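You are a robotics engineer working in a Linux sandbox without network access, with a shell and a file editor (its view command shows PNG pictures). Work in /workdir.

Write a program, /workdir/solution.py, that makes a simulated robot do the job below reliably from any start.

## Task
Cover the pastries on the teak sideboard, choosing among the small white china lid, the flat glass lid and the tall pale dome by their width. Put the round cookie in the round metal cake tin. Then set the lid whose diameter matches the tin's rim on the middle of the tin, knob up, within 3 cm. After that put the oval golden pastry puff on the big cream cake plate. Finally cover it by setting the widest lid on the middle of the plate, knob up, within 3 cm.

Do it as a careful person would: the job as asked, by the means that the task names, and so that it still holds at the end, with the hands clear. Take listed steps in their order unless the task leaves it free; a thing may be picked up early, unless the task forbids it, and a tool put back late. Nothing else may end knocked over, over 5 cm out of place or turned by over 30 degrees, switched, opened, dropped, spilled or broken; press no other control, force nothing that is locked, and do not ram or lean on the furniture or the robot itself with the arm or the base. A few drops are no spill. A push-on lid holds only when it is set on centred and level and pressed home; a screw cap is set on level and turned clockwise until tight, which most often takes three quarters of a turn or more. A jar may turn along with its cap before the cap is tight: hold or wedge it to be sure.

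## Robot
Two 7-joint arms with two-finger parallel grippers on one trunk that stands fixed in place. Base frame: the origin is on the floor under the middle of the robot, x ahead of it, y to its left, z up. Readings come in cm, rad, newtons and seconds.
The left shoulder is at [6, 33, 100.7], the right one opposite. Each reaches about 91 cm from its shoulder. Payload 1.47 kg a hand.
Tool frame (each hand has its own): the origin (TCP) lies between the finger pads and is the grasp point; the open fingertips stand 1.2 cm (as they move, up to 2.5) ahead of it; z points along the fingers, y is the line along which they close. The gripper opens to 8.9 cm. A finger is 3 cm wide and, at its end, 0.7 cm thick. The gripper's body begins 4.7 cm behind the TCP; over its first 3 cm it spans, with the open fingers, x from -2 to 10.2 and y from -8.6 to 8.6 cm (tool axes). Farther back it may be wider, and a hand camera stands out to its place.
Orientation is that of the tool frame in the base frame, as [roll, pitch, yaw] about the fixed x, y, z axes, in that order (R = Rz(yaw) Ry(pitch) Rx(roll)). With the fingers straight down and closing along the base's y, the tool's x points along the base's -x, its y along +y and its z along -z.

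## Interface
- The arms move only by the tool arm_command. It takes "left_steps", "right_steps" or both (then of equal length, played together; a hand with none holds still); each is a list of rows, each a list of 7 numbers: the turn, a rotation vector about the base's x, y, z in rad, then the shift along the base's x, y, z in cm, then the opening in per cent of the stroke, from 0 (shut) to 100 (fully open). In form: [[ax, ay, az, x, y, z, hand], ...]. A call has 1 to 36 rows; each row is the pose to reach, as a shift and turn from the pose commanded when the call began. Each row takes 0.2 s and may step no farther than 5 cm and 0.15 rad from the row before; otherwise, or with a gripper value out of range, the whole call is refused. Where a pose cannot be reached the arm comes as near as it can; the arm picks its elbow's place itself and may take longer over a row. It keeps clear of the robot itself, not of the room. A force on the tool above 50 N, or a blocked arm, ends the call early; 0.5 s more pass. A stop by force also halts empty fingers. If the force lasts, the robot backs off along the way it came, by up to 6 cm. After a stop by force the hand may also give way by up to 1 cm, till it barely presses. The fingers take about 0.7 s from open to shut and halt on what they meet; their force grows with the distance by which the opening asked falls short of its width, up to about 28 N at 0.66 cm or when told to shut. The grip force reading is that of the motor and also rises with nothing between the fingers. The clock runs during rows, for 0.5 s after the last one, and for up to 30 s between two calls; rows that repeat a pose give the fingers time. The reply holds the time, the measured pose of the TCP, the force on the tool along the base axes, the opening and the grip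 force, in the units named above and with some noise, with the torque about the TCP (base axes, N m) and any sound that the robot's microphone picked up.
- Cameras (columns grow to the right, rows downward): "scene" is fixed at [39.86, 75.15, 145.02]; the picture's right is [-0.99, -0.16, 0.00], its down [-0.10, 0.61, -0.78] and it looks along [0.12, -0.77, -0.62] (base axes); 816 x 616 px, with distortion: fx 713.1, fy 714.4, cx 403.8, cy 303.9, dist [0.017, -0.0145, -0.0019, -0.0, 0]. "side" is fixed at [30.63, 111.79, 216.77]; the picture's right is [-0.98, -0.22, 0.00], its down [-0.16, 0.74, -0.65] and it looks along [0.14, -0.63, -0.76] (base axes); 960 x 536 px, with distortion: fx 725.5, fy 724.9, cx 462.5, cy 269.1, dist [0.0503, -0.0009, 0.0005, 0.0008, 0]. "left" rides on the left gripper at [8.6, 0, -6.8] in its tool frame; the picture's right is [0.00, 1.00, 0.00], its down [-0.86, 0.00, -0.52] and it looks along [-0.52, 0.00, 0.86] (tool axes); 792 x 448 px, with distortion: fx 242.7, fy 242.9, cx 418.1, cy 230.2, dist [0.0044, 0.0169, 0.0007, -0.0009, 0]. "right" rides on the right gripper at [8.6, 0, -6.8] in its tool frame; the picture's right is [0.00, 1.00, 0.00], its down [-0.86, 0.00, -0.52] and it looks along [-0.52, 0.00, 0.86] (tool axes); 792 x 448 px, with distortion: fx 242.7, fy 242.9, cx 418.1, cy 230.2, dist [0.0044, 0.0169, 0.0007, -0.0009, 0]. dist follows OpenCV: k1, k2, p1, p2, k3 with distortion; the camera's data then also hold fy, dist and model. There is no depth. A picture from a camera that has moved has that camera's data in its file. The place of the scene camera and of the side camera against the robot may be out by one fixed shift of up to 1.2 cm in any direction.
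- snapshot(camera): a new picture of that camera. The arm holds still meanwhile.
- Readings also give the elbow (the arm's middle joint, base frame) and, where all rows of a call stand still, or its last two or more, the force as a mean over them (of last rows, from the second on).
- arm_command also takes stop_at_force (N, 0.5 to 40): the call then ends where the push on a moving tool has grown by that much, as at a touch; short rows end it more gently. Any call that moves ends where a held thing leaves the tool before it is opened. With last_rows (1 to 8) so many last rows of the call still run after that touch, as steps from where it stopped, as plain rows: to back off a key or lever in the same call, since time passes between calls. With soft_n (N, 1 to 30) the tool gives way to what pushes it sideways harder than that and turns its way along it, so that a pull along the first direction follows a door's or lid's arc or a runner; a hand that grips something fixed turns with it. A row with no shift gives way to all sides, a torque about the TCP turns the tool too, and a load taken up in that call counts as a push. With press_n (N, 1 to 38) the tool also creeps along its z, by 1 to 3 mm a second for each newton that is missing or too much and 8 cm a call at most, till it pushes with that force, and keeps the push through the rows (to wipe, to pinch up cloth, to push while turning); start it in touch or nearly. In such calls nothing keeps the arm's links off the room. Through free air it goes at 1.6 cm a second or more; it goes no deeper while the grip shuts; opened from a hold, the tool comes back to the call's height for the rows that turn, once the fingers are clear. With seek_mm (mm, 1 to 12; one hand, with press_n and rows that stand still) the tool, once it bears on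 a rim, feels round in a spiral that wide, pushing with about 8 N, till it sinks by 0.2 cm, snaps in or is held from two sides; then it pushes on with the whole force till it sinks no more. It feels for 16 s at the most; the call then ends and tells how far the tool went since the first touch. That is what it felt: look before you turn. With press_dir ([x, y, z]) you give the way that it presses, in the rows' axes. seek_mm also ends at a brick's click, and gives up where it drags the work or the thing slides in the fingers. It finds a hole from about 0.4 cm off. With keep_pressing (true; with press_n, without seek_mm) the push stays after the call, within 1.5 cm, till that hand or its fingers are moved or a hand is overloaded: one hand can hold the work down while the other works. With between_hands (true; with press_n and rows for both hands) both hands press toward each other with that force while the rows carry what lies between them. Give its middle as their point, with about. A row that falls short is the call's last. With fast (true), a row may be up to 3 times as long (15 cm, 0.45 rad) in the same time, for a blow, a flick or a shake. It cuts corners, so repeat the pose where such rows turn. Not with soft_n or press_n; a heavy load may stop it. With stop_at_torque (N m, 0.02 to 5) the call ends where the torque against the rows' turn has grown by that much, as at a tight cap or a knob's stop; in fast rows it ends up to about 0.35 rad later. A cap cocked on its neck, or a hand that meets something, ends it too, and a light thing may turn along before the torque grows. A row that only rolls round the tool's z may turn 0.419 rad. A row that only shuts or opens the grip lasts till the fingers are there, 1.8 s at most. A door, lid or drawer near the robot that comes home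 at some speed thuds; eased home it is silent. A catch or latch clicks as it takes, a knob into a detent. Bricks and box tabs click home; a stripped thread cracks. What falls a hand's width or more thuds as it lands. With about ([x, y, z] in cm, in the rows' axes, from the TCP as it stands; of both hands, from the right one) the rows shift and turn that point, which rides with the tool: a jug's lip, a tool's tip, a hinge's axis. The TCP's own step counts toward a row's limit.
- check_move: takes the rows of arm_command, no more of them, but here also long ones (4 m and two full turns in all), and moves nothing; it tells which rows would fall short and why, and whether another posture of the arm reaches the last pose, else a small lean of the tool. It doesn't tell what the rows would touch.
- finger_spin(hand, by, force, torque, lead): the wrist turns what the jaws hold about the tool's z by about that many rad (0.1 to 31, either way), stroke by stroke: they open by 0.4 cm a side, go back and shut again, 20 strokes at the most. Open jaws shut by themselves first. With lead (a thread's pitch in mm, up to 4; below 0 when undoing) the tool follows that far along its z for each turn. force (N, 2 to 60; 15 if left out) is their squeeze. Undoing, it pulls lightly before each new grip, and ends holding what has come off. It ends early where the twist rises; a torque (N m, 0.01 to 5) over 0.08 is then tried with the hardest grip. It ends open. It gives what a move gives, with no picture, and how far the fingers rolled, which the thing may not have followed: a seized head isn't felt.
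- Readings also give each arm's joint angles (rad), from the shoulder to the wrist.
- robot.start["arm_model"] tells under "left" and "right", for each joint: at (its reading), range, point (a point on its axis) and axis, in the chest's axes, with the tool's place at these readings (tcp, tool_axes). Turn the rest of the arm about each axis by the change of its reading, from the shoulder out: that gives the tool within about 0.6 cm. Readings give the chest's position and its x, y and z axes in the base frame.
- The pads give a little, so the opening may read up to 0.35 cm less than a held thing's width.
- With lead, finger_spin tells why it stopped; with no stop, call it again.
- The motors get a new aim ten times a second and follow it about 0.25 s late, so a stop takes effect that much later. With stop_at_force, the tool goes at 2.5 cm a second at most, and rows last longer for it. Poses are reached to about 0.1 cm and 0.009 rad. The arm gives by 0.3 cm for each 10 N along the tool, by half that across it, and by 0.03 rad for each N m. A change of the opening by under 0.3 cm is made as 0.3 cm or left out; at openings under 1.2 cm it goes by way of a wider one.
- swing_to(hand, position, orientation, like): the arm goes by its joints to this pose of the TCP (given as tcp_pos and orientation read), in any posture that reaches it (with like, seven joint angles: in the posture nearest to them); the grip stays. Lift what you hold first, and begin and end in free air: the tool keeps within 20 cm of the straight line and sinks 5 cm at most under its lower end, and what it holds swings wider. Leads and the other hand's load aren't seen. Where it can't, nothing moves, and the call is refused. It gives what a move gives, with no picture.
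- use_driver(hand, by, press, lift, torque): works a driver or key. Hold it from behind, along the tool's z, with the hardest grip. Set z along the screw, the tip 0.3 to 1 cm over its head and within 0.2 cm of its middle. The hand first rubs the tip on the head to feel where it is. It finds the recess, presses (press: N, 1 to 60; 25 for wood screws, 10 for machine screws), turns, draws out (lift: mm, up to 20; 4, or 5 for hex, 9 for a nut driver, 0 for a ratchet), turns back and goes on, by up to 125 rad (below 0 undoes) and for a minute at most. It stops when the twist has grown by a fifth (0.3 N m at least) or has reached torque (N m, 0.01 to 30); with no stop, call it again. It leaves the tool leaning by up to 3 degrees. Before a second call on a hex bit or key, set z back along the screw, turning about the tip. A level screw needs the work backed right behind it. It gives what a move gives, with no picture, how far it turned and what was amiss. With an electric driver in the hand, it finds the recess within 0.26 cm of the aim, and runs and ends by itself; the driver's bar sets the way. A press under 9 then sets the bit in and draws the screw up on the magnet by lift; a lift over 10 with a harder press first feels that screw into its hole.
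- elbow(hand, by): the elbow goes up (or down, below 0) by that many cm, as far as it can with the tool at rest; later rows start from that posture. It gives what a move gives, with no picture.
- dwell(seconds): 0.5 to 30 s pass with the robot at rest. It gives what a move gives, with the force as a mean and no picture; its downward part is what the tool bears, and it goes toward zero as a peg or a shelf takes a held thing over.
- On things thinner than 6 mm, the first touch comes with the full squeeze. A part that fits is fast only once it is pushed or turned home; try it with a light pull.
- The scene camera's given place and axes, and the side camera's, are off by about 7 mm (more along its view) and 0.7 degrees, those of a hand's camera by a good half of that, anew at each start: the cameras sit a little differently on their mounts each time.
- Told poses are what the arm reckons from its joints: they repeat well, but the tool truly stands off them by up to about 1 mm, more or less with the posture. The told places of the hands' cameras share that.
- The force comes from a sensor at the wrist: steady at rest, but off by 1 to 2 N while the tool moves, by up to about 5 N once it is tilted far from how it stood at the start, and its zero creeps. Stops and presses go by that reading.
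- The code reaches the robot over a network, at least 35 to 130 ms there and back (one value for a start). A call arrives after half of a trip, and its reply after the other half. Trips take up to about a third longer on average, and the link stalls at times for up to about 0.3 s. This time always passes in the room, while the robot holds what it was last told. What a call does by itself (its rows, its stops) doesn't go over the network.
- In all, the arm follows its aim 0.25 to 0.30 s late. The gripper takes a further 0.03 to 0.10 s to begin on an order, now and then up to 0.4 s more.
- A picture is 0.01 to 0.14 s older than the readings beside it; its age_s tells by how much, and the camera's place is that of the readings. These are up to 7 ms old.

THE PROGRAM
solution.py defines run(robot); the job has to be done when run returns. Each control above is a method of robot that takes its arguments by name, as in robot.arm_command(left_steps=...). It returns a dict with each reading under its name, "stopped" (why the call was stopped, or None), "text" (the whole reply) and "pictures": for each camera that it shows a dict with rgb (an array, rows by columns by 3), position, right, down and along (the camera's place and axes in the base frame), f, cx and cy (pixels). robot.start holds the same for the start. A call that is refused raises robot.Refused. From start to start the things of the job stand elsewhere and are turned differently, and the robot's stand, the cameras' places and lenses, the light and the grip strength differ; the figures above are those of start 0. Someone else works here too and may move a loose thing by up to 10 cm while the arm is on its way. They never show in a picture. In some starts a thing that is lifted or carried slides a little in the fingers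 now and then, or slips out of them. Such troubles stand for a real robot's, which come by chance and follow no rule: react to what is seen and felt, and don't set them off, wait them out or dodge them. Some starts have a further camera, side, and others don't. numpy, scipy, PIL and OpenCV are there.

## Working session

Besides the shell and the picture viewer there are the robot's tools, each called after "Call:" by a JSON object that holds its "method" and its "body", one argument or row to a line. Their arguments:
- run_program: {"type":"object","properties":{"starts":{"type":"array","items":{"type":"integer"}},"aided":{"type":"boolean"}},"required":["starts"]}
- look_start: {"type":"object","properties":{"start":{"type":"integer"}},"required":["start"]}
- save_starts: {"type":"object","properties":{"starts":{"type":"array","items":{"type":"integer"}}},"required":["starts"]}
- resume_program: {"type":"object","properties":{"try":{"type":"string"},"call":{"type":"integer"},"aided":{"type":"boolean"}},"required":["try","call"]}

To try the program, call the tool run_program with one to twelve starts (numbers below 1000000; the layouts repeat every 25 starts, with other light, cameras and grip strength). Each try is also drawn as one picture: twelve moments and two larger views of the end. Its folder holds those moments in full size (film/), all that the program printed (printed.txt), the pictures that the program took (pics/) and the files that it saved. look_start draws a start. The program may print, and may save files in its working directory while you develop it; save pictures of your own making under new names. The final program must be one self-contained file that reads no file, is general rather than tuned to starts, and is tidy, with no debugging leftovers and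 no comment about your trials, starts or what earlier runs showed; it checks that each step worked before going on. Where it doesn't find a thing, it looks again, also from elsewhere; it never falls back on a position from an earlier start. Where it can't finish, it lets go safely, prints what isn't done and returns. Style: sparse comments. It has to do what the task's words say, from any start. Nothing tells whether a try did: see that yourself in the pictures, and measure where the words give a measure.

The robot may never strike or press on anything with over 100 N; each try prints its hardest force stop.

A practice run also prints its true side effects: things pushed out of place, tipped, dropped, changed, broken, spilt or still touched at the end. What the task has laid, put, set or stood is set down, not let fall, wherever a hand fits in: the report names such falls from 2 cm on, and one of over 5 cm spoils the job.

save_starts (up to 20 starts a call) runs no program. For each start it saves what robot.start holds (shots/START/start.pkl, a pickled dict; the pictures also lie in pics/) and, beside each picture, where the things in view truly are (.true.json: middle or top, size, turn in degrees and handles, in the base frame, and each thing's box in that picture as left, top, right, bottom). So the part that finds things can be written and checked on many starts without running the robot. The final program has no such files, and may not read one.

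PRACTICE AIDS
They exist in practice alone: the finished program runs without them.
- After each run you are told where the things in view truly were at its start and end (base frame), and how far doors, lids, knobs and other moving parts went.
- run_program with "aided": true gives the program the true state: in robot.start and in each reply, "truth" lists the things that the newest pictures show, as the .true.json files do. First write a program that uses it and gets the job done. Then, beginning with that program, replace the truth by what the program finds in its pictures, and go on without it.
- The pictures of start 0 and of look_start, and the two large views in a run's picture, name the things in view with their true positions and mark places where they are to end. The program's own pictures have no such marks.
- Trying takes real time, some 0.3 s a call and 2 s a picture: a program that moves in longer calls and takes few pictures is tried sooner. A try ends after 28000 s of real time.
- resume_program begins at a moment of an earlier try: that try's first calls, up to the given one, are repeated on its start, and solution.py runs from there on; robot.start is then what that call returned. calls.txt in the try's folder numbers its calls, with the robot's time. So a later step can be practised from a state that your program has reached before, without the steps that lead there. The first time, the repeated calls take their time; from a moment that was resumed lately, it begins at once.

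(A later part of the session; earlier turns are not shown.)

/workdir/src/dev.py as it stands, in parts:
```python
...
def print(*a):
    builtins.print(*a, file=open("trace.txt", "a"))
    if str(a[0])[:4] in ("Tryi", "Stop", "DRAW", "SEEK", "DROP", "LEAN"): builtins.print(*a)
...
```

Call:
{"method": "run_program", "body": {
  "starts": [7085,7185,7035,7023]
}}

```text
start 7085: the program ran to its end; ended at 308 s after 236 calls; force stops 0; side effects: none; picture: runs/102_start7085/film.png
truly, at the start (base frame, cm): cashew cookie middle [28.6, -43.6, 83.4], turned 121.0 degrees; round cake tin middle [45.3, -38.2, 86.0], turned -135.0 degrees; glass pot lid middle [60.1, -51.6, 85.2], turned -135.0 degrees; curry puff middle [22.4, -50.3, 84.3], turned 108.0 degrees; cake plate middle [65.8, -23.3, 83.9], turned -135.0 degrees; cake dome middle [41.6, -61.3, 89.5], turned -135.0 degrees; china mug lid middle [70.0, -3.5, 84.5], turned -135.0 degrees; drinking glass middle [82.0, -4.2, 88.8], turned -135.0 degrees; back blind slat middle [55.8, -67.2, 145.5], turned to 0.0 degrees (shut -2.0, open 70.0); back blind slat middle [50.4, -72.6, 145.5], turned to 0.0 degrees (shut -2.0, open 70.0); back blind slat middle [61.2, -61.8, 145.5], turned to 0.0 degrees (shut -2.0, open 70.0); big black oven door middle [-3.1, -70.9, 103.1], turned to 0.0 degrees (shut 0.0, open 88.0); back blind slat middle [45.0, -78.0, 145.5], turned to 0.0 degrees (shut -2.0, open 70.0)
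truly, at the end (base frame, cm): cashew cookie middle [45.4, -38.2, 83.7], turned 147.0 degrees; round cake tin middle [45.3, -38.2, 86.0], turned -135.0 degrees; glass pot lid middle [45.3, -37.8, 91.2], turned -177.0 degrees; cake plate middle [65.8, -23.3, 83.9], turned -135.0 degrees; cake dome middle [66.1, -23.3, 90.5], turned -129.0 degrees; back blind slat middle [66.6, -56.4, 145.5], turned to 0.0 degrees (shut -2.0, open 70.0); back blind slat middle [72.1, -51.0, 145.5], turned to -0.0 degrees (shut -2.0, open 70.0)
truly, parts that move: back blind slat turns from -2 (shut) to 70 (open) degrees: 0 at the start, 0 to 0 on the way, 0 at the end; back blind slat turns from -2 (shut) to 70 (open) degrees: 0 at the start, 0 to 0 on the way, 0 at the end; back blind slat turns from -2 (shut) to 70 (open) degrees: 0 at the start, 0 to 0 on the way, 0 at the end; big black oven door turns from 0 (shut) to 88 (open) degrees: 0 at the start, 0 to 0 on the way, 0 at the end; back blind slat turns from -2 (shut) to 70 (open) degrees: 0 at the start, 0 to 0 on the way, 0 at the end; back blind slat turns from -2 (shut) to 70 (open) degrees: 0 at the start, 0 to 0 on the way, -0 at the end; back blind slat turns from -2 (shut) to 70 (open) degrees: 0 at the start, 0 to 0 on the way, 0 at the end; back blind slat turns from -2 (shut) to 70 (open) degrees: 0 at the start, 0 to 0 on the way, 0 at the end

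start 7185: the program ran to its end; ended at 297 s after 228 calls; force stops 0; side effects: none; picture: runs/102_start7185/film.png
truly, at the start (base frame, cm): cashew cookie middle [28.6, -43.6, 83.4], turned 121.0 degrees; round cake tin middle [45.3, -38.2, 86.0], turned -135.0 degrees; glass pot lid middle [60.1, -51.6, 85.2], turned -135.0 degrees; curry puff middle [22.4, -50.3, 84.3], turned 108.0 degrees; cake plate middle [65.8, -23.3, 83.9], turned -135.0 degrees; cake dome middle [41.6, -61.3, 89.5], turned -135.0 degrees
truly, at the end (base frame, cm): cashew cookie middle [45.0, -37.9, 83.7], turned 121.0 degrees; round cake tin middle [45.3, -38.2, 86.0], turned -135.0 degrees; glass pot lid middle [45.0, -38.0, 91.2], turned -176.0 degrees; curry puff middle [64.3, -23.5, 85.1], turned -127.0 degrees; cake plate middle [65.8, -23.3, 83.9], turned -135.0 degrees; cake dome middle [65.4, -23.5, 90.5], turned -85.0 degrees
truly, parts that move: back blind slat turns from -2 (shut) to 70 (open) degrees: 0 at the start, 0 to 0 on the way, 0 at the end; back blind slat turns from -2 (shut) to 70 (open) degrees: 0 at the start, 0 to 0 on the way, 0 at the end; back blind slat turns from -2 (shut) to 70 (open) degrees: 0 at the start, 0 to 0 on the way, 0 at the end; back blind slat turns from -2 (shut) to 70 (open) degrees: 0 at the start, 0 to 0 on the way, 0 at the end; back blind slat turns from -2 (shut) to 70 (open) degrees: 0 at the start, 0 to 0 on the way, 0 at the end; back blind slat turns from -2 (shut) to 70 (open) degrees: 0 at the start, 0 to 0 on the way, 0 at the end; back blind slat turns from -2 (shut) to 70 (open) degrees: 0 at the start, 0 to 0 on the way, 0 at the end; back blind slat turns from -2 (shut) to 70 (open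) degrees: 0 at the start, 0 to 0 on the way, 0 at the end
Trying again: the puff slipped out

start 7035: the program ran to its end; ended at 312 s after 230 calls; force stops 0; side effects: none; picture: runs/102_start7035/film.png
truly, at the start (base frame, cm): cashew cookie middle [28.6, -43.6, 83.4], turned 121.0 degrees; round cake tin middle [45.3, -38.2, 86.0], turned -135.0 degrees; glass pot lid middle [60.1, -51.6, 85.2], turned -135.0 degrees; curry puff middle [22.4, -50.3, 84.3], turned 108.0 degrees; cake plate middle [65.8, -23.3, 83.9], turned -135.0 degrees; cake dome middle [41.6, -61.3, 89.5], turned -135.0 degrees
truly, at the end (base frame, cm): cashew cookie middle [45.5, -38.3, 83.7], turned 120.0 degrees; round cake tin middle [45.3, -38.2, 86.0], turned -135.0 degrees; glass pot lid middle [45.3, -38.1, 91.2], turned -169.0 degrees; curry puff middle [65.7, -23.7, 85.1], turned -150.0 degrees; cake plate middle [65.8, -23.3, 83.9], turned -135.0 degrees; cake dome middle [65.9, -23.7, 90.5], turned -128.0 degrees
truly, parts that move: back blind slat turns from -2 (shut) to 70 (open) degrees: 0 at the start, 0 to 0 on the way, -0 at the end; back blind slat turns from -2 (shut) to 70 (open) degrees: 0 at the start, 0 to 0 on the way, -0 at the end; back blind slat turns from -2 (shut) to 70 (open) degrees: 0 at the start, 0 to 0 on the way, -0 at the end; back blind slat turns from -2 (shut) to 70 (open) degrees: 0 at the start, 0 to 0 on the way, -0 at the end; back blind slat turns from -2 (shut) to 70 (open) degrees: 0 at the start, 0 to 0 on the way, -0 at the end; back blind slat turns from -2 (shut) to 70 (open) degrees: 0 at the start, 0 to 0 on the way, -0 at the end; back blind slat turns from -2 (shut) to 70 (open) degrees: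 0 at the start, 0 to 0 on the way, -0 at the end; back blind slat turns from -2 (shut) to 70 (open) degrees: 0 at the start, 0 to 0 on the way, -0 at the end
Trying again: the puff slipped out
Trying again: it found no way there; nothing moved
SEEK puff

start 7023: the program ran to its end; ended at 192 s after 153 calls; force stops 0; side effects: none; picture: runs/102_start7023/film.png
truly, at the start (base frame, cm): cashew cookie middle [49.4, -11.3, 83.4], turned 24.0 degrees; round cake tin middle [59.0, 5.0, 86.0], turned -90.0 degrees; glass pot lid middle [79.0, 6.0, 85.2], turned -90.0 degrees; curry puff middle [58.4, -18.5, 84.3], turned 75.0 degrees; cake plate middle [63.0, 30.0, 83.9], turned -90.0 degrees; cake dome middle [72.7, -14.0, 89.5], turned -90.0 degrees; big black oven door middle [48.0, -52.4, 103.1], turned to 0.0 degrees (shut 0.0, open 88.0); china mug lid middle [52.0, 47.0, 84.5], turned -90.0 degrees
truly, at the end (base frame, cm): cashew cookie middle [58.7, 5.2, 83.7], turned 20.0 degrees; round cake tin middle [59.0, 5.0, 86.0], turned -90.0 degrees; glass pot lid middle [58.9, 5.0, 91.2], turned -77.0 degrees; cake plate middle [63.0, 30.0, 83.9], turned -90.0 degrees; cake dome middle [63.0, 30.0, 90.5], turned -90.0 degrees; big black oven door middle [48.0, -52.4, 103.1], turned to 0.0 degrees (shut 0.0, open 88.0); pink towel middle [56.4, -56.0, 117.3], its own corners [[46.5, -24.2, 103.6], [47.1, -90.9, 104.9], [77.2, -88.2, 113.3], [77.1, -24.3, 113.0]], 68% lying open; back blind slat middle [87.0, 7.2, 145.5], turned to 0.0 degrees (shut -2.0, open 70.0); back blind slat middle [87.0, 14.9, 145.5], turned to -0.0 degrees (shut -2.0, open 70.0)
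truly, parts that move: big black oven door turns from 0 (shut) to 88 (open) degrees: 0 at the start, 0 to 0 on the way, 0 at the end; teak sideboard eighth door turns from 0 (shut) to 100 (open) degrees: 0 at the start, 0 to 0 on the way, 0 at the end; back blind slat turns from -2 (shut) to 70 (open) degrees: 0 at the start, 0 to 0 on the way, 0 at the end; back blind slat turns from -2 (shut) to 70 (open) degrees: 0 at the start, 0 to 0 on the way, 0 at the end; back blind slat turns from -2 (shut) to 70 (open) degrees: 0 at the start, 0 to 0 on the way, 0 at the end; back blind slat turns from -2 (shut) to 70 (open) degrees: 0 at the start, 0 to 0 on the way, 0 at the end; back blind slat turns from -2 (shut) to 70 (open) degrees: -0 at the start, -0 to -0 on the way, -0 at the end
```

```bash
cd /workdir && for r in 102_start7085 102_start7035; do echo == $r; grep -v "FIT" runs/$r/trace.txt | sed 's/ F\[[^]]*\]//; s/aside \[[^]]*\] //; s/ V \[.*//; s/  */ /g' | cut -c1-190 | awk '/^#/ && !/SWING/ {n=split($0,a,"CLEAR "); split(a[2],b," "); if (b[1]+0>2.5) next} /SWING \[/{next} {print}' ; done
```

```text
== 102_start7085
ROOM [ 14.37 -49.96 0. ] -45.1 {'scene': array([ 0.76, 1.38, -1.14]), 'right': array([-0.25, 0. , -0.2 ]), 'left': array([-0.12, 0.16, -0.69]), 'side': array([0.2 , 0.16, 0.4 ])} {'left': np
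PLAN cookie right cost 82.0 hd -177 tilt 27 roll 0 swing 97 shy 0.0 short 0.0 span 4.9 skew 3
PLAN binds s9:0.6@15/b15 miss 0.03 @ 3 of 18
PLAN cookie left cost 1162.1 hd -116 tilt 29 roll 0 swing 25 shy 0.0 short 1.5 span 4.9 skew 64
PLAN binds s9:-0.5@15/b15 miss 0.04 @ 11 of 18
PLAN cookie right~ cost 13.2 hd 77 tilt -2 roll 0 swing -0 shy 0.0 short 0.0 span 4.9 skew 77
CHOSE cookie r13~
PLAN SWING 0 [-0.5 -0.4 0.5 2. -0.1 1.3 0.9] [-1.9 -0.7 1. 2.4 -2.5 -1.2 0.6] 15
PLAN SWING 0 [-1.9 -0.7 1. 2.3 -2.6 -1.3 0.6] [-0.5 -0.4 0.5 2. -0.1 1.3 0.9] 15
PLAN cookie right cost 181.5 hd -179 tilt 23 roll 0 swing 46 shy 0.0 short 0.5 span 4.9 skew 1
PLAN binds s2:-0.3@2/b31 s8:1.3@3/b0 s9:0.4@15/b15 s15:-0.3@2/b9 miss 0.05 @ 5 of 18
PLAN cookie left cost 2804.4 hd -105 tilt 29 roll 0 swing 22 shy 0.0 short 1.3 span 4.9 skew 75
PLAN binds s8:-1.0@2/b10 s9:-0.3@15/b15 miss 3.34 @ 5 of 18
PLAN cookie right~ cost 100.7 hd 3 tilt -15 roll 0 swing 53 shy 0.0 short 0.2 span 4.9 skew 3
PLAN binds s4:0.5@0/b27 s8:1.4@3/b11 s9:0.0@15/b20 s15:0.1@6/b15 miss 0.04 @ 4 of 18
PLAN cookie right~ cost 133.5 hd 134 tilt -16 roll 0 swing -22 shy 0.0 short 0.2 span 4.9 skew -46
PLAN binds s2:-0.2@4/b26 s8:-0.1@2/b2 s9:-0.0@15/b20 miss 0.04 @ 4 of 18
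PLAN cookie right cost 159.4 hd -177 tilt 23 roll 0 swing 19 shy 0.0 short 1.3 span 4.9 skew 3
PLAN binds s2:-0.1@2/b31 s8:1.5@3/b0 s9:0.3@15/b15 s15:-0.1@6/b5 miss 0.05 @ 5 of 18
PLAN cookie left cost 2626.1 hd -91 tilt 29 roll 0 swing 10 shy 0.0 short 0.6 span 4.9 skew 89
PLAN binds s8:-1.4@2/b10 s9:0.2@15/b15 miss 2.49 @ 5 of 18
CHOSE cookie r101~
PLAN cookie right cost 77.4 hd -167 tilt 24 roll 0 swing -22 shy 0.0 short 0.4 span 4.9 skew 13
PLAN binds s2:0.7@3/b30 s8:1.2@8/b0 s15:0.0@3/b5 miss 0.03 @ 3 of 17
PLAN cookie left cost 2550.0 hd -241 tilt -29 roll 0 swing 14 shy 0.0 short 0.4 span 4.9 skew -61
PLAN binds s8:-1.2@2/b2 miss 2.31 @ 2 of 17
PLAN cookie right~ cost 58.1 hd 9 tilt -15 roll 0 swing 53 shy 0.0 short 0.1 span 4.9 skew 9
PLAN binds s4:0.8@3/b27 s9:0.7@6/b20 s15:0.9@5/b15 miss 0.04 @ 14 of 17
PLAN cookie right~ cost 41.8 hd 138 tilt -8 roll 0 swing 27 shy 0.0 short 0.1 span 4.9 skew -42
PLAN binds s2:0.6@2/b33 s8:0.2@2/b2 miss 0.04 @ 1 of 17
PLAN cookie right cost 72.0 hd -167 tilt 24 roll 0 swing -10 shy 0.0 short 0.1 span 4.9 skew 13
PLAN binds s2:0.8@1/b30 s15:0.0@2/b5 miss 0.03 @ 3 of 17
CHOSE cookie r42~
PLAN SWING 6 [-0.5 -0.4 0.6 2. -0. 1.3 0.9] [ 0.5 -0.4 -0.8 2.3 2.8 -1. 0.6] 16 s2:1.4@15/b25
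#36 60.8 r n3 [ 29.36 -49.7 88.43] [ -0. -8. 138.] gap 6.47 0.0N [ 0.49 -0.21 -0.96 2.4 2.84 -0.75 0.48] CLEAR 1.0 s2 b32
#38 62.8 r n6 [ 29.7 -49.94 86.22] [ -0. -8. 138.] gap 6.47 0.1N [ 0.53 -0.14 -1.04 2.42 2.9 -0.67 0.41] CLEAR 1.0 s2 b32
#39 64.9 r n8 [ 29.73 -49.96 85.18] [ -0. -8. 138.] gap 6.47 0.4N in row 8 (right hand): the force on the tool changed by as much as was asked; the commanded pose now l [ 0.55 -0.1 -1.08 2.4
#40 65.7 r n1 [ 29.74 -49.93 85.33] [ -0. -8. 138.] gap 6.47 0.3N [ 0.55 -0.1 -1.08 2.43 2.94 -0.63 0.36] CLEAR 0.8 s2 b33
#44 68.2 r n1 [ 29.78 -49.95 85.47] [ -0. -8. 138.] gap 5.02 0.5N [ 0.55 -0.1 -1.07 2.42 2.94 -0.64 0.36] CLEAR 0.8 s2 b33
#45 69.8 r n1 [ 29.78 -49.96 85.49] [ -0. -8. 138.] gap 5.02 8.3N [ 0.55 -0.1 -1.07 2.42 2.94 -0.64 0.36] CLEAR 0.8 s2 b33
#46 71.0 r n3 [ 29.61 -49.91 86.38] [ -0. -8. 138.] gap 5.02 8.1N [ 0.52 -0.15 -1.03 2.42 2.89 -0.67 0.42] CLEAR 0.9 s2 b32
#47 71.8 r n1 [ 29.77 -49.95 86.47] [ -0. -8. 138.] gap 5.02 8.4N [ 0.54 -0.13 -1.06 2.41 2.92 -0.68 0.38] CLEAR 1.1 s2 b32
#48 74.5 r n10 [ 30.77 -42.85 86.67] [ -0. -8. 164.] gap 5.02 8.2N [ 0.64 -0.27 -0.87 2.51 2.81 -0.69 0.29] CLEAR 2.4 s2 b33
#49 75.5 r n2 [ 30.83 -42.96 87.24] [ -0. -8. 164.] gap 5.02 7.9N [ 0.63 -0.28 -0.86 2.5 2.81 -0.71 0.29] CLEAR 2.4 s2 b33
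#50 77.8 r n8 [ 30.79 -42.88 85.9 ] [ -0. -8. 164.] gap 5.02 7.4N [ 0.65 -0.24 -0.9 2.52 2.82 -0.66 0.27] CLEAR 2.2 s2 b33
#51 79.0 r n3 [ 30.81 -42.89 85.71] [ -0. -8. 164.] gap 5.02 7.8N [ 0.66 -0.24 -0.91 2.52 2.83 -0.66 0.27] CLEAR 2.2 s2 b33
#52 80.0 r n1 [ 30.8 -42.89 85.71] [ -0. -8. 164.] gap 6.07 0.1N [ 0.66 -0.24 -0.91 2.52 2.83 -0.66 0.27] CLEAR 2.2 s2 b33
PLAN SWING 0 [ 0.6 -0.5 -0.7 2.4 2.8 -1. 0.4] [-0.5 -0.4 0.6 2. -0. 1.3 0.9] 15
PLAN cookie right cost 81.0 hd 11 tilt -26 roll 0 swing -54 shy 0.0 short 0.0 span 4.9 skew 11
PLAN binds s9:0.0@15/b20 miss 0.06 @ 2 of 18
PLAN cookie left cost 873.6 hd -118 tilt 29 roll 0 swing 30 shy 0.0 short 0.6 span 4.9 skew 62
PLAN binds s9:0.1@15/b15 miss 0.07 @ 7 of 18
PLAN cookie right~ cost 12.1 hd 58 tilt -1 roll 0 swing -1 shy 0.0 short 0.0 span 4.9 skew 58
CHOSE cookie r12~
PLAN SWING 0 [-0.5 -0.4 0.6 2. -0. 1.3 0.9] [-2. -0.8 1.1 2.4 -2.4 -1.3 0.8] 15
#76 110.4 r n8 [ 29.94 -42.56 85.02] [ 0. -1. 58.] gap 6.47 0.0N in row 8 (right hand): the force on the tool changed by as much as was asked; the commanded pose now l [-2.09 -0.71 1.35 2.52
PLAN SWING 0 [-2.3 -0.9 1.5 1.8 -2.3 -1.5 1.2] [-0.5 -0.4 0.6 2. -0. 1.3 0.9] 15
PLAN glass lid right cost 27.1 hd -20 tilt 40 roll 0 swing -43 shy 0.1 short 0.5 span 3.5 skew -20
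PLAN glass lid left cost 4097.7 hd -61 tilt 60 roll 0 swing -47 shy 0.5 short 0.1 span 3.5 skew -61
PLAN binds s10:-0.9@1/b13 miss 9.7 @ 1 of 19
CHOSE glass lid r27
#125 169.8 r n8 [ 45.06 -37.42 94.36] [ -0. 40. -63.] gap 3.56 27.9N in row 6 (right hand): the force on the tool changed by as much as was asked; the commanded pose now l [ 0.14 -0.35 0.04 
PLAN puff right cost 93.6 hd -178 tilt 41 roll 10 swing 83 shy 0.0 short 0.7 span 6.7 skew 73
PLAN binds s1:0.8@3/b0 s2:0.7@3/b31 s15:0.1@5/b5 miss 0.02 @ 3 of 20
PLAN puff left cost 329.8 hd -132 tilt 56 roll 9 swing 40 shy 0.0 short 1.2 span 5.9 skew -61
PLAN binds s9:-0.2@5/b9 s13:-0.8@5/b9 miss 0.03 @ 7 of 19
PLAN puff right~ cost 64.0 hd 109 tilt -15 roll 14 swing 97 shy 0.0 short 0.6 span 3.8 skew -1
PLAN binds s1:0.8@3/b5 s2:1.2@2/b27 s13:1.2@5/b15 miss 0.04 @ 14 of 20
PLAN puff right~ cost 68.1 hd 29 tilt -19 roll -10 swing 96 shy 0.0 short 0.7 span 6.7 skew -81
PLAN binds s13:1.3@5/b20 s15:1.1@5/b15 miss 0.04 @ 14 of 20
PLAN puff right cost 93.7 hd -175 tilt 44 roll 12 swing 65 shy 0.0 short 0.4 span 6.8 skew 75
PLAN binds s1:1.0@3/b0 s13:1.3@5/b19 s15:0.1@5/b5 miss 0.05 @ 17 of 20
PLAN puff left cost 335.9 hd -101 tilt 57 roll -14 swing 41 shy 0.0 short 0.6 span 5.3 skew -30
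PLAN binds s9:-0.5@5/b9 s13:-0.8@5/b9 miss 0.03 @ 1 of 19
CHOSE puff r64~!
PLAN puff right cost 204.7 hd -175 tilt 39 roll 3 swing 29 shy 0.0 short 0.2 span 6.7 skew 76
PLAN binds s1:0.6@3/b0 s2:-0.4@3/b31 s9:0.1@14/b19 s13:-0.5@14/b9 miss 0.02 @ 12 of 17
PLAN puff left cost 118.2 hd -127 tilt 57 roll 9 swing 21 shy 0.0 short 1.0 span 5.7 skew -57
PLAN binds s9:0.4@14/b5 s13:0.6@14/b5 miss 0.04 @ 14 of 16
PLAN puff right~ cost 44.1 hd 45 tilt -27 roll 0 swing 23 shy 0.0 short 0.5 span 6.4 skew -65
PLAN binds miss 0.04 @ 0 of 17
PLAN puff right~ cost 41.1 hd 109 tilt -13 roll 14 swing 26 shy 0.0 short 0.5 span 3.8 skew -1
PLAN binds s1:0.6@3/b5 miss 0.04 @ 14 of 17
PLAN puff right cost 110.7 hd -155 tilt 42 roll -5 swing -34 shy 0.0 short 1.6 span 6.8 skew -84
PLAN binds s1:1.3@2/b0 s2:0.7@2/b31 s9:1.0@13/b19 s13:0.8@13/b19 s15:0.6@14/b9 miss 0.04 @ 4 of 16
CHOSE puff r41~!
PLAN SWING 4 [ 0.2 -0.5 0.1 2.5 -0.7 1.1 1.7] [ 0.2 -0.3 -0.3 2.4 2.7 -1.1 1.3] 18 s2:1.8@17/b8
#155 210.8 r n20 [ 28.47 -45.02 86.47] [ 13. -13. 142.] gap 3.53 6.9N in row 7 (right hand): the force on the tool changed by as much as was asked; the commanded pose now l [ 0.27 -0.15 -0.3
PLAN SWING 0 [ 0.3 -0.3 -0.3 2.4 2.7 -1.1 1. ] [ 0.2 -0.5 0.1 2.5 -0.7 1.1 1.7] 18
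PLAN puff right cost 69.3 hd -161 tilt 30 roll 3 swing 65 shy 0.0 short 0.6 span 6.3 skew 61
PLAN binds s13:1.1@2/b19 s15:0.5@5/b5 miss 0.09 @ 2 of 20
PLAN puff left cost 124.3 hd -97 tilt 57 roll 4 swing 18 shy 0.0 short 0.0 span 5.8 skew -55
PLAN binds s9:0.4@4/b5 s13:-0.1@4/b5 miss 0.03 @ 2 of 18
PLAN puff right~ cost 44.2 hd 71 tilt -19 roll 3 swing 94 shy 0.0 short 0.0 span 6.5 skew -67
PLAN binds miss 0.05 @ 14 of 20
PLAN puff right~ cost 42.6 hd 66 tilt -15 roll -4 swing 89 shy 0.0 short 0.4 span 6.6 skew -72
PLAN binds miss 0.08 @ 14 of 20
PLAN puff right cost 65.5 hd -163 tilt 29 roll 3 swing 55 shy 0.0 short 0.0 span 6.2 skew 58
PLAN binds s13:1.3@2/b19 s15:0.6@5/b5 miss 0.09 @ 2 of 20
CHOSE puff r43~!
PLAN SWING 0 [ 0.2 -0.5 0.1 2.5 -0.7 1.1 1.7] [ 0.2 -0.2 -0.2 2.3 2.8 -1.1 2.1] 18
#193 260.8 r n20 [ 65.53 -23.57 86.74] [ -4. -15. 156.] gap 6.27 9.4N in row 11 (right hand): the force on the tool changed by as much as was asked; the commanded pose now [ 0.06 0.91 0.35 0
PLAN SWING 0 [ 0.1 0.8 0.4 0.8 2.7 -1.3 0.8] [ 0.2 -0.5 0.1 2.5 -0.7 1.1 1.7] 21
PLAN dome right cost 1.5 hd -89 tilt 45 roll 0 swing 27 shy 0.0 short 0.1 span 2.4 skew -89
CHOSE dome r1
#227 301.7 r n8 [ 65.95 -22.92 97.83] [ 1. 45. -83.] gap 2.51 27.6N in row 6 (right hand): the force on the tool changed by as much as was asked; the commanded pose now l [ 0.29 0.65 0.24 1.
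== 102_start7035
ROOM [ 14.37 -50.52 0. ] -44.6 {'scene': array([ 0.96, -0.25, -0.54]), 'right': array([-0.04, -0.22, 0.01]), 'left': array([-0.14, 0.32, 0.36]), 'side': array([ 0.86, -1.67, -0.06])} {'left'
PLAN cookie right cost 81.3 hd -174 tilt 27 roll 0 swing 61 shy 0.0 short 0.1 span 4.9 skew 6
PLAN binds s9:0.6@15/b15 miss 0.03 @ 3 of 18
PLAN cookie left cost 1186.0 hd 64 tilt -29 roll 0 swing 39 shy 0.0 short 0.4 span 4.9 skew 64
PLAN binds s9:0.3@15/b5 miss 0.05 @ 2 of 18
PLAN cookie right~ cost 13.2 hd 79 tilt -2 roll 0 swing -2 shy 0.0 short 0.0 span 4.9 skew 79
CHOSE cookie r13~
PLAN SWING 0 [-0.5 -0.3 0.4 1.9 -0. 1.3 0.7] [-1.9 -0.7 1. 2.4 -2.5 -1.2 0.5] 15
#17 34.1 r n8 [ 28.69 -43.57 85.08] [ 0. -3. 79.] gap 6.48 0.1N in row 8 (right hand): the force on the tool changed by as much as was asked; the commanded pose now l [-2.03 -0.59 1.3 2.53 -
PLAN SWING 0 [-2.3 -0.8 1.6 1.8 -2.3 -1.4 0.9] [-0.5 -0.3 0.4 1.9 -0. 1.3 0.7] 15
PLAN glass lid right cost 30.2 hd -33 tilt 42 roll 0 swing -34 shy 0.1 short 0.6 span 3.5 skew -33
PLAN glass lid left cost 4169.1 hd -64 tilt 59 roll 0 swing -55 shy 0.4 short 0.1 span 3.5 skew -64
PLAN binds s10:-1.7@1/b9 miss 10.17 @ 1 of 19
CHOSE glass lid r30
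#64 93.3 r n8 [ 45.08 -37.61 94.44] [ -0. 42. -65.] gap 3.48 27.7N in row 5 (right hand): the force on the tool changed by as much as was asked; the commanded pose now l [-0.39 -0.39 0.56 2.
PLAN puff right cost 108.8 hd -177 tilt 39 roll 4 swing 86 shy 0.0 short 1.6 span 6.7 skew 75
PLAN binds s1:0.6@2/b0 s2:0.1@3/b31 s15:0.1@5/b5 miss 0.04 @ 8 of 20
PLAN puff left cost 129.3 hd -120 tilt 57 roll 7 swing 27 shy 0.0 short 0.7 span 5.3 skew -47
PLAN binds s9:0.6@7/b9 s13:0.6@7/b9 miss 0.02 @ 15 of 19
PLAN puff right~ cost 44.5 hd 108 tilt -14 roll 14 swing 92 shy 0.0 short 0.0 span 3.8 skew 1
PLAN binds s1:0.9@3/b5 miss 0.03 @ 13 of 20
PLAN puff right~ cost 66.2 hd 73 tilt -22 roll 5 swing 97 shy 0.0 short 0.1 span 5.1 skew -35
PLAN binds miss 0.05 @ 8 of 20
PLAN puff right cost 87.4 hd -179 tilt 40 roll 8 swing 93 shy 0.0 short 0.4 span 6.7 skew 73
PLAN binds s1:0.7@2/b0 s2:1.0@3/b31 s15:0.3@5/b5 miss 0.04 @ 8 of 20
CHOSE puff r44~!
PLAN puff right cost 112.7 hd -188 tilt 37 roll 12 swing 22 shy 0.0 short 0.2 span 6.6 skew 64
PLAN binds s1:0.6@2/b0 s2:0.3@2/b31 s9:0.6@14/b19 s13:0.0@14/b19 miss 0.03 @ 2 of 17
PLAN puff left cost 127.4 hd -127 tilt 57 roll 8 swing 28 shy 0.0 short 1.2 span 5.7 skew -55
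PLAN binds s9:0.6@14/b5 s13:0.7@12/b5 miss 0.02 @ 2 of 16
PLAN puff right~ cost 45.6 hd 40 tilt -27 roll 0 swing 30 shy 0.0 short 0.3 span 6.5 skew -68
PLAN binds miss 0.04 @ 0 of 17
PLAN puff right~ cost 43.4 hd 29 tilt -19 roll 1 swing 43 shy 0.0 short 0.4 span 6.7 skew -79
PLAN binds miss 0.04 @ 12 of 17
PLAN puff right cost 113.7 hd -154 tilt 40 roll -9 swing -31 shy 0.0 short 1.2 span 6.8 skew -81
PLAN binds s1:0.8@2/b20 s2:0.8@3/b31 s9:1.3@14/b19 s13:0.9@14/b19 s15:0.0@14/b8 miss 0.03 @ 5 of 17
CHOSE puff r43~!
PLAN SWING 4 [-0.3 -0.5 0.5 2.5 -0.5 1. 1.6] [-0.2 -0. -0.3 2.2 2.9 -1.2 2.3] 20
Trying again: the puff slipped out
PLAN SWING 1 [-0.3 -0.1 -0.2 2.2 2.9 -1.2 2.3] [-0.3 -0.5 0.5 2.5 -0.5 1. 1.6] 19
PLAN puff right cost 106.6 hd -181 tilt 41 roll 4 swing 79 shy 0.0 short 1.4 span 6.6 skew 70
PLAN binds s1:0.5@1/b0 s2:0.7@2/b31 s15:0.1@4/b5 miss 0.05 @ 18 of 19
PLAN puff left cost 129.5 hd -120 tilt 56 roll 5 swing 27 shy 0.0 short 0.7 span 5.5 skew -49
PLAN binds s9:0.4@7/b9 s13:0.3@7/b9 miss 0.03 @ 4 of 19
PLAN puff right~ cost 49.4 hd 108 tilt -15 roll 14 swing 97 shy 0.0 short 0.0 span 3.8 skew -1
PLAN binds s1:1.0@3/b5 s2:1.3@3/b27 miss 0.05 @ 14 of 20
PLAN puff right~ cost 65.9 hd 73 tilt -21 roll 5 swing 97 shy 0.0 short 0.1 span 5.2 skew -37
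PLAN binds miss 0.04 @ 8 of 20
PLAN puff right cost 91.5 hd -178 tilt 40 roll 8 swing 69 shy 0.0 short 0.8 span 6.7 skew 73
PLAN binds s1:0.7@3/b0 s2:1.0@3/b31 s15:0.1@5/b5 miss 0.09 @ 2 of 20
PLAN puff left cost 130.1 hd -120 tilt 57 roll 6 swing 30 shy 0.0 short 0.6 span 5.5 skew -49
PLAN binds s9:0.4@7/b9 s13:0.4@7/b9 miss 0.03 @ 4 of 19
CHOSE puff r49~!
PLAN puff right cost 112.8 hd -189 tilt 37 roll 12 swing 22 shy 0.0 short 0.2 span 6.5 skew 62
PLAN binds s1:0.6@3/b0 s2:0.3@2/b31 s9:0.6@14/b19 s13:0.0@14/b19 miss 0.09 @ 2 of 17
PLAN puff left cost 125.2 hd -124 tilt 57 roll 6 swing 28 shy 0.0 short 1.2 span 5.7 skew -53
PLAN binds s9:0.6@14/b5 s13:0.8@12/b5 miss 0.02 @ 2 of 16
PLAN puff right~ cost 43.8 hd 38 tilt -27 roll -2 swing 30 shy 0.0 short 0.2 span 6.5 skew -71
PLAN binds miss 0.04 @ 0 of 17
PLAN puff right~ cost 41.4 hd 32 tilt -21 roll -3 swing 38 shy 0.0 short 0.0 span 6.7 skew -77
PLAN binds miss 0.05 @ 14 of 17
PLAN puff right cost 113.3 hd -153 tilt 40 roll -9 swing -30 shy 0.0 short 0.9 span 6.8 skew -82
PLAN binds s1:0.8@2/b20 s2:0.8@3/b31 s9:1.1@14/b19 s13:0.7@14/b19 s15:0.0@14/b8 miss 0.03 @ 5 of 17
PLAN puff left cost 121.2 hd -115 tilt 57 roll -1 swing 21 shy 0.0 short 0.9 span 5.5 skew -44
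PLAN binds s9:0.5@14/b5 s13:0.6@12/b5 miss 0.04 @ 14 of 16
CHOSE puff r41~!
PLAN SWING 4 [-0.3 -0.6 0.5 2.5 -0.5 1. 1.6] [-0.2 -0.1 -0.1 2.3 2.8 -1.2 2.4] 18
#128 182.9 r n21 [ 28.22 -45.38 85.79] [ -2. -21. 69.] gap 6.24 10.0N in row 8 (right hand): the force on the tool changed by as much as was asked; the commanded pose now l [-0.08 -0.02 0.04
PLAN SWING 0 [-0.1 -0.2 0. 2.4 2.7 -1.1 2.1] [-0.3 -0.6 0.5 2.5 -0.5 1. 1.6] 18
PLAN puff right cost 75.7 hd -165 tilt 26 roll -2 swing 66 shy 0.0 short 0.6 span 5.8 skew 51
PLAN binds s15:0.1@5/b5 miss 0.04 @ 14 of 20
PLAN puff left cost 232.4 hd -91 tilt 57 roll 1 swing 19 shy 0.0 short 0.0 span 5.9 skew -54
PLAN binds s9:0.2@4/b5 s13:-0.2@4/b5 miss 0.04 @ 2 of 18
PLAN puff right~ cost 22.2 hd 144 tilt -11 roll 10 swing 68 shy 0.0 short 0.5 span 3.8 skew 1
PLAN puff right~ cost 40.9 hd 67 tilt -17 roll -5 swing 73 shy 0.0 short 0.4 span 6.6 skew -77
PLAN binds miss 0.05 @ 14 of 20
PLAN puff right cost 71.1 hd -165 tilt 27 roll -1 swing 68 shy 0.0 short 0.1 span 5.8 skew 52
PLAN binds s15:0.1@5/b5 miss 0.06 @ 2 of 20
PLAN puff left cost 237.2 hd -95 tilt 57 roll 4 swing 15 shy 0.0 short 0.4 span 6.0 skew -58
PLAN binds s9:0.5@4/b5 s13:0.0@4/b5 miss 0.04 @ 2 of 18
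CHOSE puff r22~!
PLAN SWING 0 [-0.3 -0.6 0.5 2.5 -0.5 1. 1.6] [-1.4 -0.7 0.8 2.5 -2.7 -1. -0.3] 15
Trying again: it found no way there; nothing moved
SEEK puff
PLAN SWING 0 [-1.2 -0.7 0.7 2.4 -2.4 -0.7 0. ] [-0.3 -0.6 0.5 2.5 -0.5 1. 1.6] 12
PLAN puff right cost 79.8 hd -187 tilt 24 roll 1 swing 76 shy 0.0 short 0.7 span 4.7 skew 28
PLAN binds s2:0.8@2/b31 miss 0.04 @ 13 of 20
PLAN puff left cost 238.3 hd -92 tilt 57 roll 2 swing 37 shy 0.0 short 0.0 span 6.0 skew -57
PLAN binds s9:0.3@4/b5 s13:-0.1@4/b5 miss 0.05 @ 17 of 18
PLAN puff right~ cost 22.4 hd 144 tilt -12 roll 10 swing 64 shy 0.0 short 0.6 span 3.8 skew -1
PLAN puff right~ cost 40.9 hd 64 tilt -15 roll -5 swing 89 shy 0.0 short 0.4 span 6.7 skew -81
PLAN binds miss 0.05 @ 19 of 20
PLAN puff right cost 76.9 hd -165 tilt 26 roll -4 swing 73 shy 0.0 short 0.4 span 5.7 skew 50
PLAN binds s15:0.0@5/b5 miss 0.04 @ 14 of 20
PLAN puff left cost 239.8 hd -94 tilt 57 roll 3 swing 8 shy 0.0 short 0.5 span 6.0 skew -58
PLAN binds s9:0.4@4/b5 s13:-0.0@4/b5 miss 0.04 @ 2 of 18
CHOSE puff r22~!
PLAN SWING 1 [-0. -1.2 0.4 2.6 -0.2 1.6 1.4] [-1.5 -0.7 0.9 2.4 -2.7 -1. -0.2] 18
#185 256.2 r n21 [ 65.14 -23.68 87.62] [ 10. -12. 210.] gap 3.44 5.6N in row 7 (right hand): the force on the tool changed by as much as was asked; the commanded pose now l [-2.56 -1.04 2.15
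PLAN SWING 2 [-2.6 -1. 2. 0.8 -2.3 -1.4 -0.7] [-0. -1.2 0.4 2.6 -0.2 1.6 1.4] 25
PLAN dome right cost 1.3 hd -93 tilt 33 roll 0 swing 17 shy 0.0 short 0.1 span 2.4 skew 87
CHOSE dome r1
#221 305.0 r n8 [ 65.81 -23.04 97.85] [ 0. 33. -85.] gap 2.52 27.9N in row 6 (right hand): the force on the tool changed by as much as was asked; the commanded pose now l [ 0.08 0.63 0.46 1.
```

```bash
cd /workdir && cat > solution.py <<'E'
def run(robot):
    s = robot.start
    for h in ("right",):
        print(h, s[h + "_tcp_pos"], s[h + "_orientation"], "q", s[h + "_joint angles"], "elbow", s[h + "_elbow"], s.get("stopped"))
E
```

```text
(no output)
```

Call:
{"method": "resume_program", "body": {
  "try": "098_start7085",
  "call": 43
}}

```text
start 7085: the program ran to its end; ended at 63 s after 0 calls; force stops 0; side effects: none; picture: runs/103_start7085/film.png
truly, at the start (base frame, cm): cashew cookie middle [28.6, -43.6, 83.4], turned 121.0 degrees; round cake tin middle [45.3, -38.2, 86.0], turned -135.0 degrees; glass pot lid middle [60.1, -51.6, 85.2], turned -135.0 degrees; curry puff middle [22.4, -50.3, 84.3], turned 108.0 degrees; cake plate middle [65.8, -23.3, 83.9], turned -135.0 degrees; cake dome middle [41.6, -61.3, 89.5], turned -135.0 degrees; china mug lid middle [70.0, -3.5, 84.5], turned -135.0 degrees; drinking glass middle [82.0, -4.2, 88.8], turned -135.0 degrees; back blind slat middle [55.8, -67.2, 145.5], turned to 0.0 degrees (shut -2.0, open 70.0); back blind slat middle [50.4, -72.6, 145.5], turned to 0.0 degrees (shut -2.0, open 70.0); back blind slat middle [61.2, -61.8, 145.5], turned to 0.0 degrees (shut -2.0, open 70.0); big black oven door middle [-3.1, -70.9, 103.1], turned to 0.0 degrees (shut 0.0, open 88.0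); back blind slat middle [45.0, -78.0, 145.5], turned to 0.0 degrees (shut -2.0, open 70.0)
truly, at the end (base frame, cm): cashew cookie middle [45.6, -38.1, 83.7], turned 120.0 degrees; round cake tin middle [45.3, -38.2, 86.0], turned -135.0 degrees; glass pot lid middle [60.1, -51.6, 85.2], turned -135.0 degrees; curry puff middle [22.4, -50.3, 84.3], turned 108.0 degrees; cake plate middle [65.8, -23.3, 83.9], turned -135.0 degrees; cake dome middle [41.6, -61.3, 89.5], turned -135.0 degrees; back blind slat middle [72.1, -51.0, 145.5], turned to 0.0 degrees (shut -2.0, open 70.0); back blind slat middle [66.6, -56.4, 145.5], turned to 0.0 degrees (shut -2.0, open 70.0)
truly, parts that move: back blind slat turns from -2 (shut) to 70 (open) degrees: 0 at the start, 0 to 0 on the way, 0 at the end; back blind slat turns from -2 (shut) to 70 (open) degrees: 0 at the start, 0 to 0 on the way, 0 at the end; back blind slat turns from -2 (shut) to 70 (open) degrees: 0 at the start, 0 to 0 on the way, 0 at the end; big black oven door turns from 0 (shut) to 88 (open) degrees: 0 at the start, 0 to 0 on the way, 0 at the end; back blind slat turns from -2 (shut) to 70 (open) degrees: 0 at the start, 0 to 0 on the way, 0 at the end; back blind slat turns from -2 (shut) to 70 (open) degrees: 0 at the start, 0 to 0 on the way, 0 at the end; back blind slat turns from -2 (shut) to 70 (open) degrees: 0 at the start, 0 to 0 on the way, 0 at the end; back blind slat turns from -2 (shut) to 70 (open) degrees: 0 at the start, 0 to 0 on the way, 0 at the end
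right [48.61, -32.81, 111.73] [3.135, -0.316, -0.866] q [-0.534, -0.386, 0.546, 2.004, -0.049, 1.269, 0.876] elbow [1.5, -27.2, 129.5] None
```

Call:
{"method": "resume_program", "body": {
  "try": "098_start7085",
  "call": 44
}}

```text
start 7085: the program ran to its end; ended at 68 s after 0 calls; force stops 0; side effects: none; picture: runs/104_start7085/film.png
truly, at the start (base frame, cm): cashew cookie middle [28.6, -43.6, 83.4], turned 121.0 degrees; round cake tin middle [45.3, -38.2, 86.0], turned -135.0 degrees; glass pot lid middle [60.1, -51.6, 85.2], turned -135.0 degrees; curry puff middle [22.4, -50.3, 84.3], turned 108.0 degrees; cake plate middle [65.8, -23.3, 83.9], turned -135.0 degrees; cake dome middle [41.6, -61.3, 89.5], turned -135.0 degrees; china mug lid middle [70.0, -3.5, 84.5], turned -135.0 degrees; drinking glass middle [82.0, -4.2, 88.8], turned -135.0 degrees; back blind slat middle [55.8, -67.2, 145.5], turned to 0.0 degrees (shut -2.0, open 70.0); back blind slat middle [50.4, -72.6, 145.5], turned to 0.0 degrees (shut -2.0, open 70.0); back blind slat middle [61.2, -61.8, 145.5], turned to 0.0 degrees (shut -2.0, open 70.0); big black oven door middle [-3.1, -70.9, 103.1], turned to 0.0 degrees (shut 0.0, open 88.0); back blind slat middle [45.0, -78.0, 145.5], turned to 0.0 degrees (shut -2.0, open 70.0)
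truly, at the end (base frame, cm): cashew cookie middle [45.6, -38.1, 83.7], turned 120.0 degrees; round cake tin middle [45.3, -38.2, 86.0], turned -135.0 degrees; glass pot lid middle [60.1, -51.6, 85.2], turned -135.0 degrees; curry puff middle [22.4, -50.3, 84.3], turned 108.0 degrees; cake plate middle [65.8, -23.3, 83.9], turned -135.0 degrees; cake dome middle [41.6, -61.3, 89.5], turned -135.0 degrees; drinking glass middle [86.3, -19.8, 88.8], turned -135.0 degrees
truly, parts that move: back blind slat turns from -2 (shut) to 70 (open) degrees: 0 at the start, 0 to 0 on the way, 0 at the end; back blind slat turns from -2 (shut) to 70 (open) degrees: 0 at the start, 0 to 0 on the way, 0 at the end; back blind slat turns from -2 (shut) to 70 (open) degrees: 0 at the start, 0 to 0 on the way, 0 at the end; big black oven door turns from 0 (shut) to 88 (open) degrees: 0 at the start, 0 to 0 on the way, 0 at the end; back blind slat turns from -2 (shut) to 70 (open) degrees: 0 at the start, 0 to 0 on the way, 0 at the end; back blind slat turns from -2 (shut) to 70 (open) degrees: 0 at the start, 0 to 0 on the way, 0 at the end; back blind slat turns from -2 (shut) to 70 (open) degrees: 0 at the start, 0 to 0 on the way, 0 at the end
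right [54.27, -47.51, 96.14] [-3.138, -0.859, -0.749] q [-1.166, -0.255, 0.85, 2.478, -1.279, 0.18, 1.695] elbow [8.0, -27.7, 129.9] None
```

Call:
{"method": "resume_program", "body": {
  "try": "098_start7085",
  "call": 54
}}

```text
start 7085: the program ran to its end; ended at 79 s after 0 calls; force stops 0; side effects: soup pot lid is still touched; pink towel is still touched; picture: runs/105_start7085/film.png
truly, at the start (base frame, cm): cashew cookie middle [28.6, -43.6, 83.4], turned 121.0 degrees; round cake tin middle [45.3, -38.2, 86.0], turned -135.0 degrees; glass pot lid middle [60.1, -51.6, 85.2], turned -135.0 degrees; curry puff middle [22.4, -50.3, 84.3], turned 108.0 degrees; cake plate middle [65.8, -23.3, 83.9], turned -135.0 degrees; cake dome middle [41.6, -61.3, 89.5], turned -135.0 degrees; china mug lid middle [70.0, -3.5, 84.5], turned -135.0 degrees; drinking glass middle [82.0, -4.2, 88.8], turned -135.0 degrees; back blind slat middle [55.8, -67.2, 145.5], turned to 0.0 degrees (shut -2.0, open 70.0); back blind slat middle [50.4, -72.6, 145.5], turned to 0.0 degrees (shut -2.0, open 70.0); back blind slat middle [61.2, -61.8, 145.5], turned to 0.0 degrees (shut -2.0, open 70.0); big black oven door middle [-3.1, -70.9, 103.1], turned to 0.0 degrees (shut 0.0, open 88.0); back blind slat middle [45.0, -78.0, 145.5], turned to 0.0 degrees (shut -2.0, open 70.0)
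truly, at the end (base frame, cm): cashew cookie middle [45.6, -38.1, 83.7], turned 120.0 degrees; round cake tin middle [45.3, -38.2, 86.0], turned -135.0 degrees; glass pot lid middle [60.2, -51.5, 85.2], turned -135.0 degrees; curry puff middle [22.4, -50.3, 84.3], turned 108.0 degrees; cake plate middle [65.8, -23.3, 83.9], turned -135.0 degrees; cake dome middle [41.6, -61.3, 89.5], turned -135.0 degrees; thai tea box middle [45.1, -52.6, 52.1], turned -130.0 degrees; drinking glass middle [86.3, -19.8, 88.8], turned -135.0 degrees
truly, parts that move: back blind slat turns from -2 (shut) to 70 (open) degrees: 0 at the start, 0 to 0 on the way, 0 at the end; back blind slat turns from -2 (shut) to 70 (open) degrees: 0 at the start, 0 to 0 on the way, 0 at the end; back blind slat turns from -2 (shut) to 70 (open) degrees: 0 at the start, 0 to 0 on the way, 0 at the end; big black oven door turns from 0 (shut) to 88 (open) degrees: 0 at the start, 0 to 0 on the way, 0 at the end; back blind slat turns from -2 (shut) to 70 (open) degrees: 0 at the start, 0 to 0 on the way, 0 at the end; back blind slat turns from -2 (shut) to 70 (open) degrees: 0 at the start, 0 to 0 on the way, 0 at the end; back blind slat turns from -2 (shut) to 70 (open) degrees: 0 at the start, 0 to 0 on the way, 0 at the end
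right [59.85, -51.14, 88.25] [3.133, -0.859, -0.749] q [-1.213, 0.351, 0.986, 2.239, -1.876, 0.599, 2.028] elbow [14.61, -43.48, 127.21] None
```

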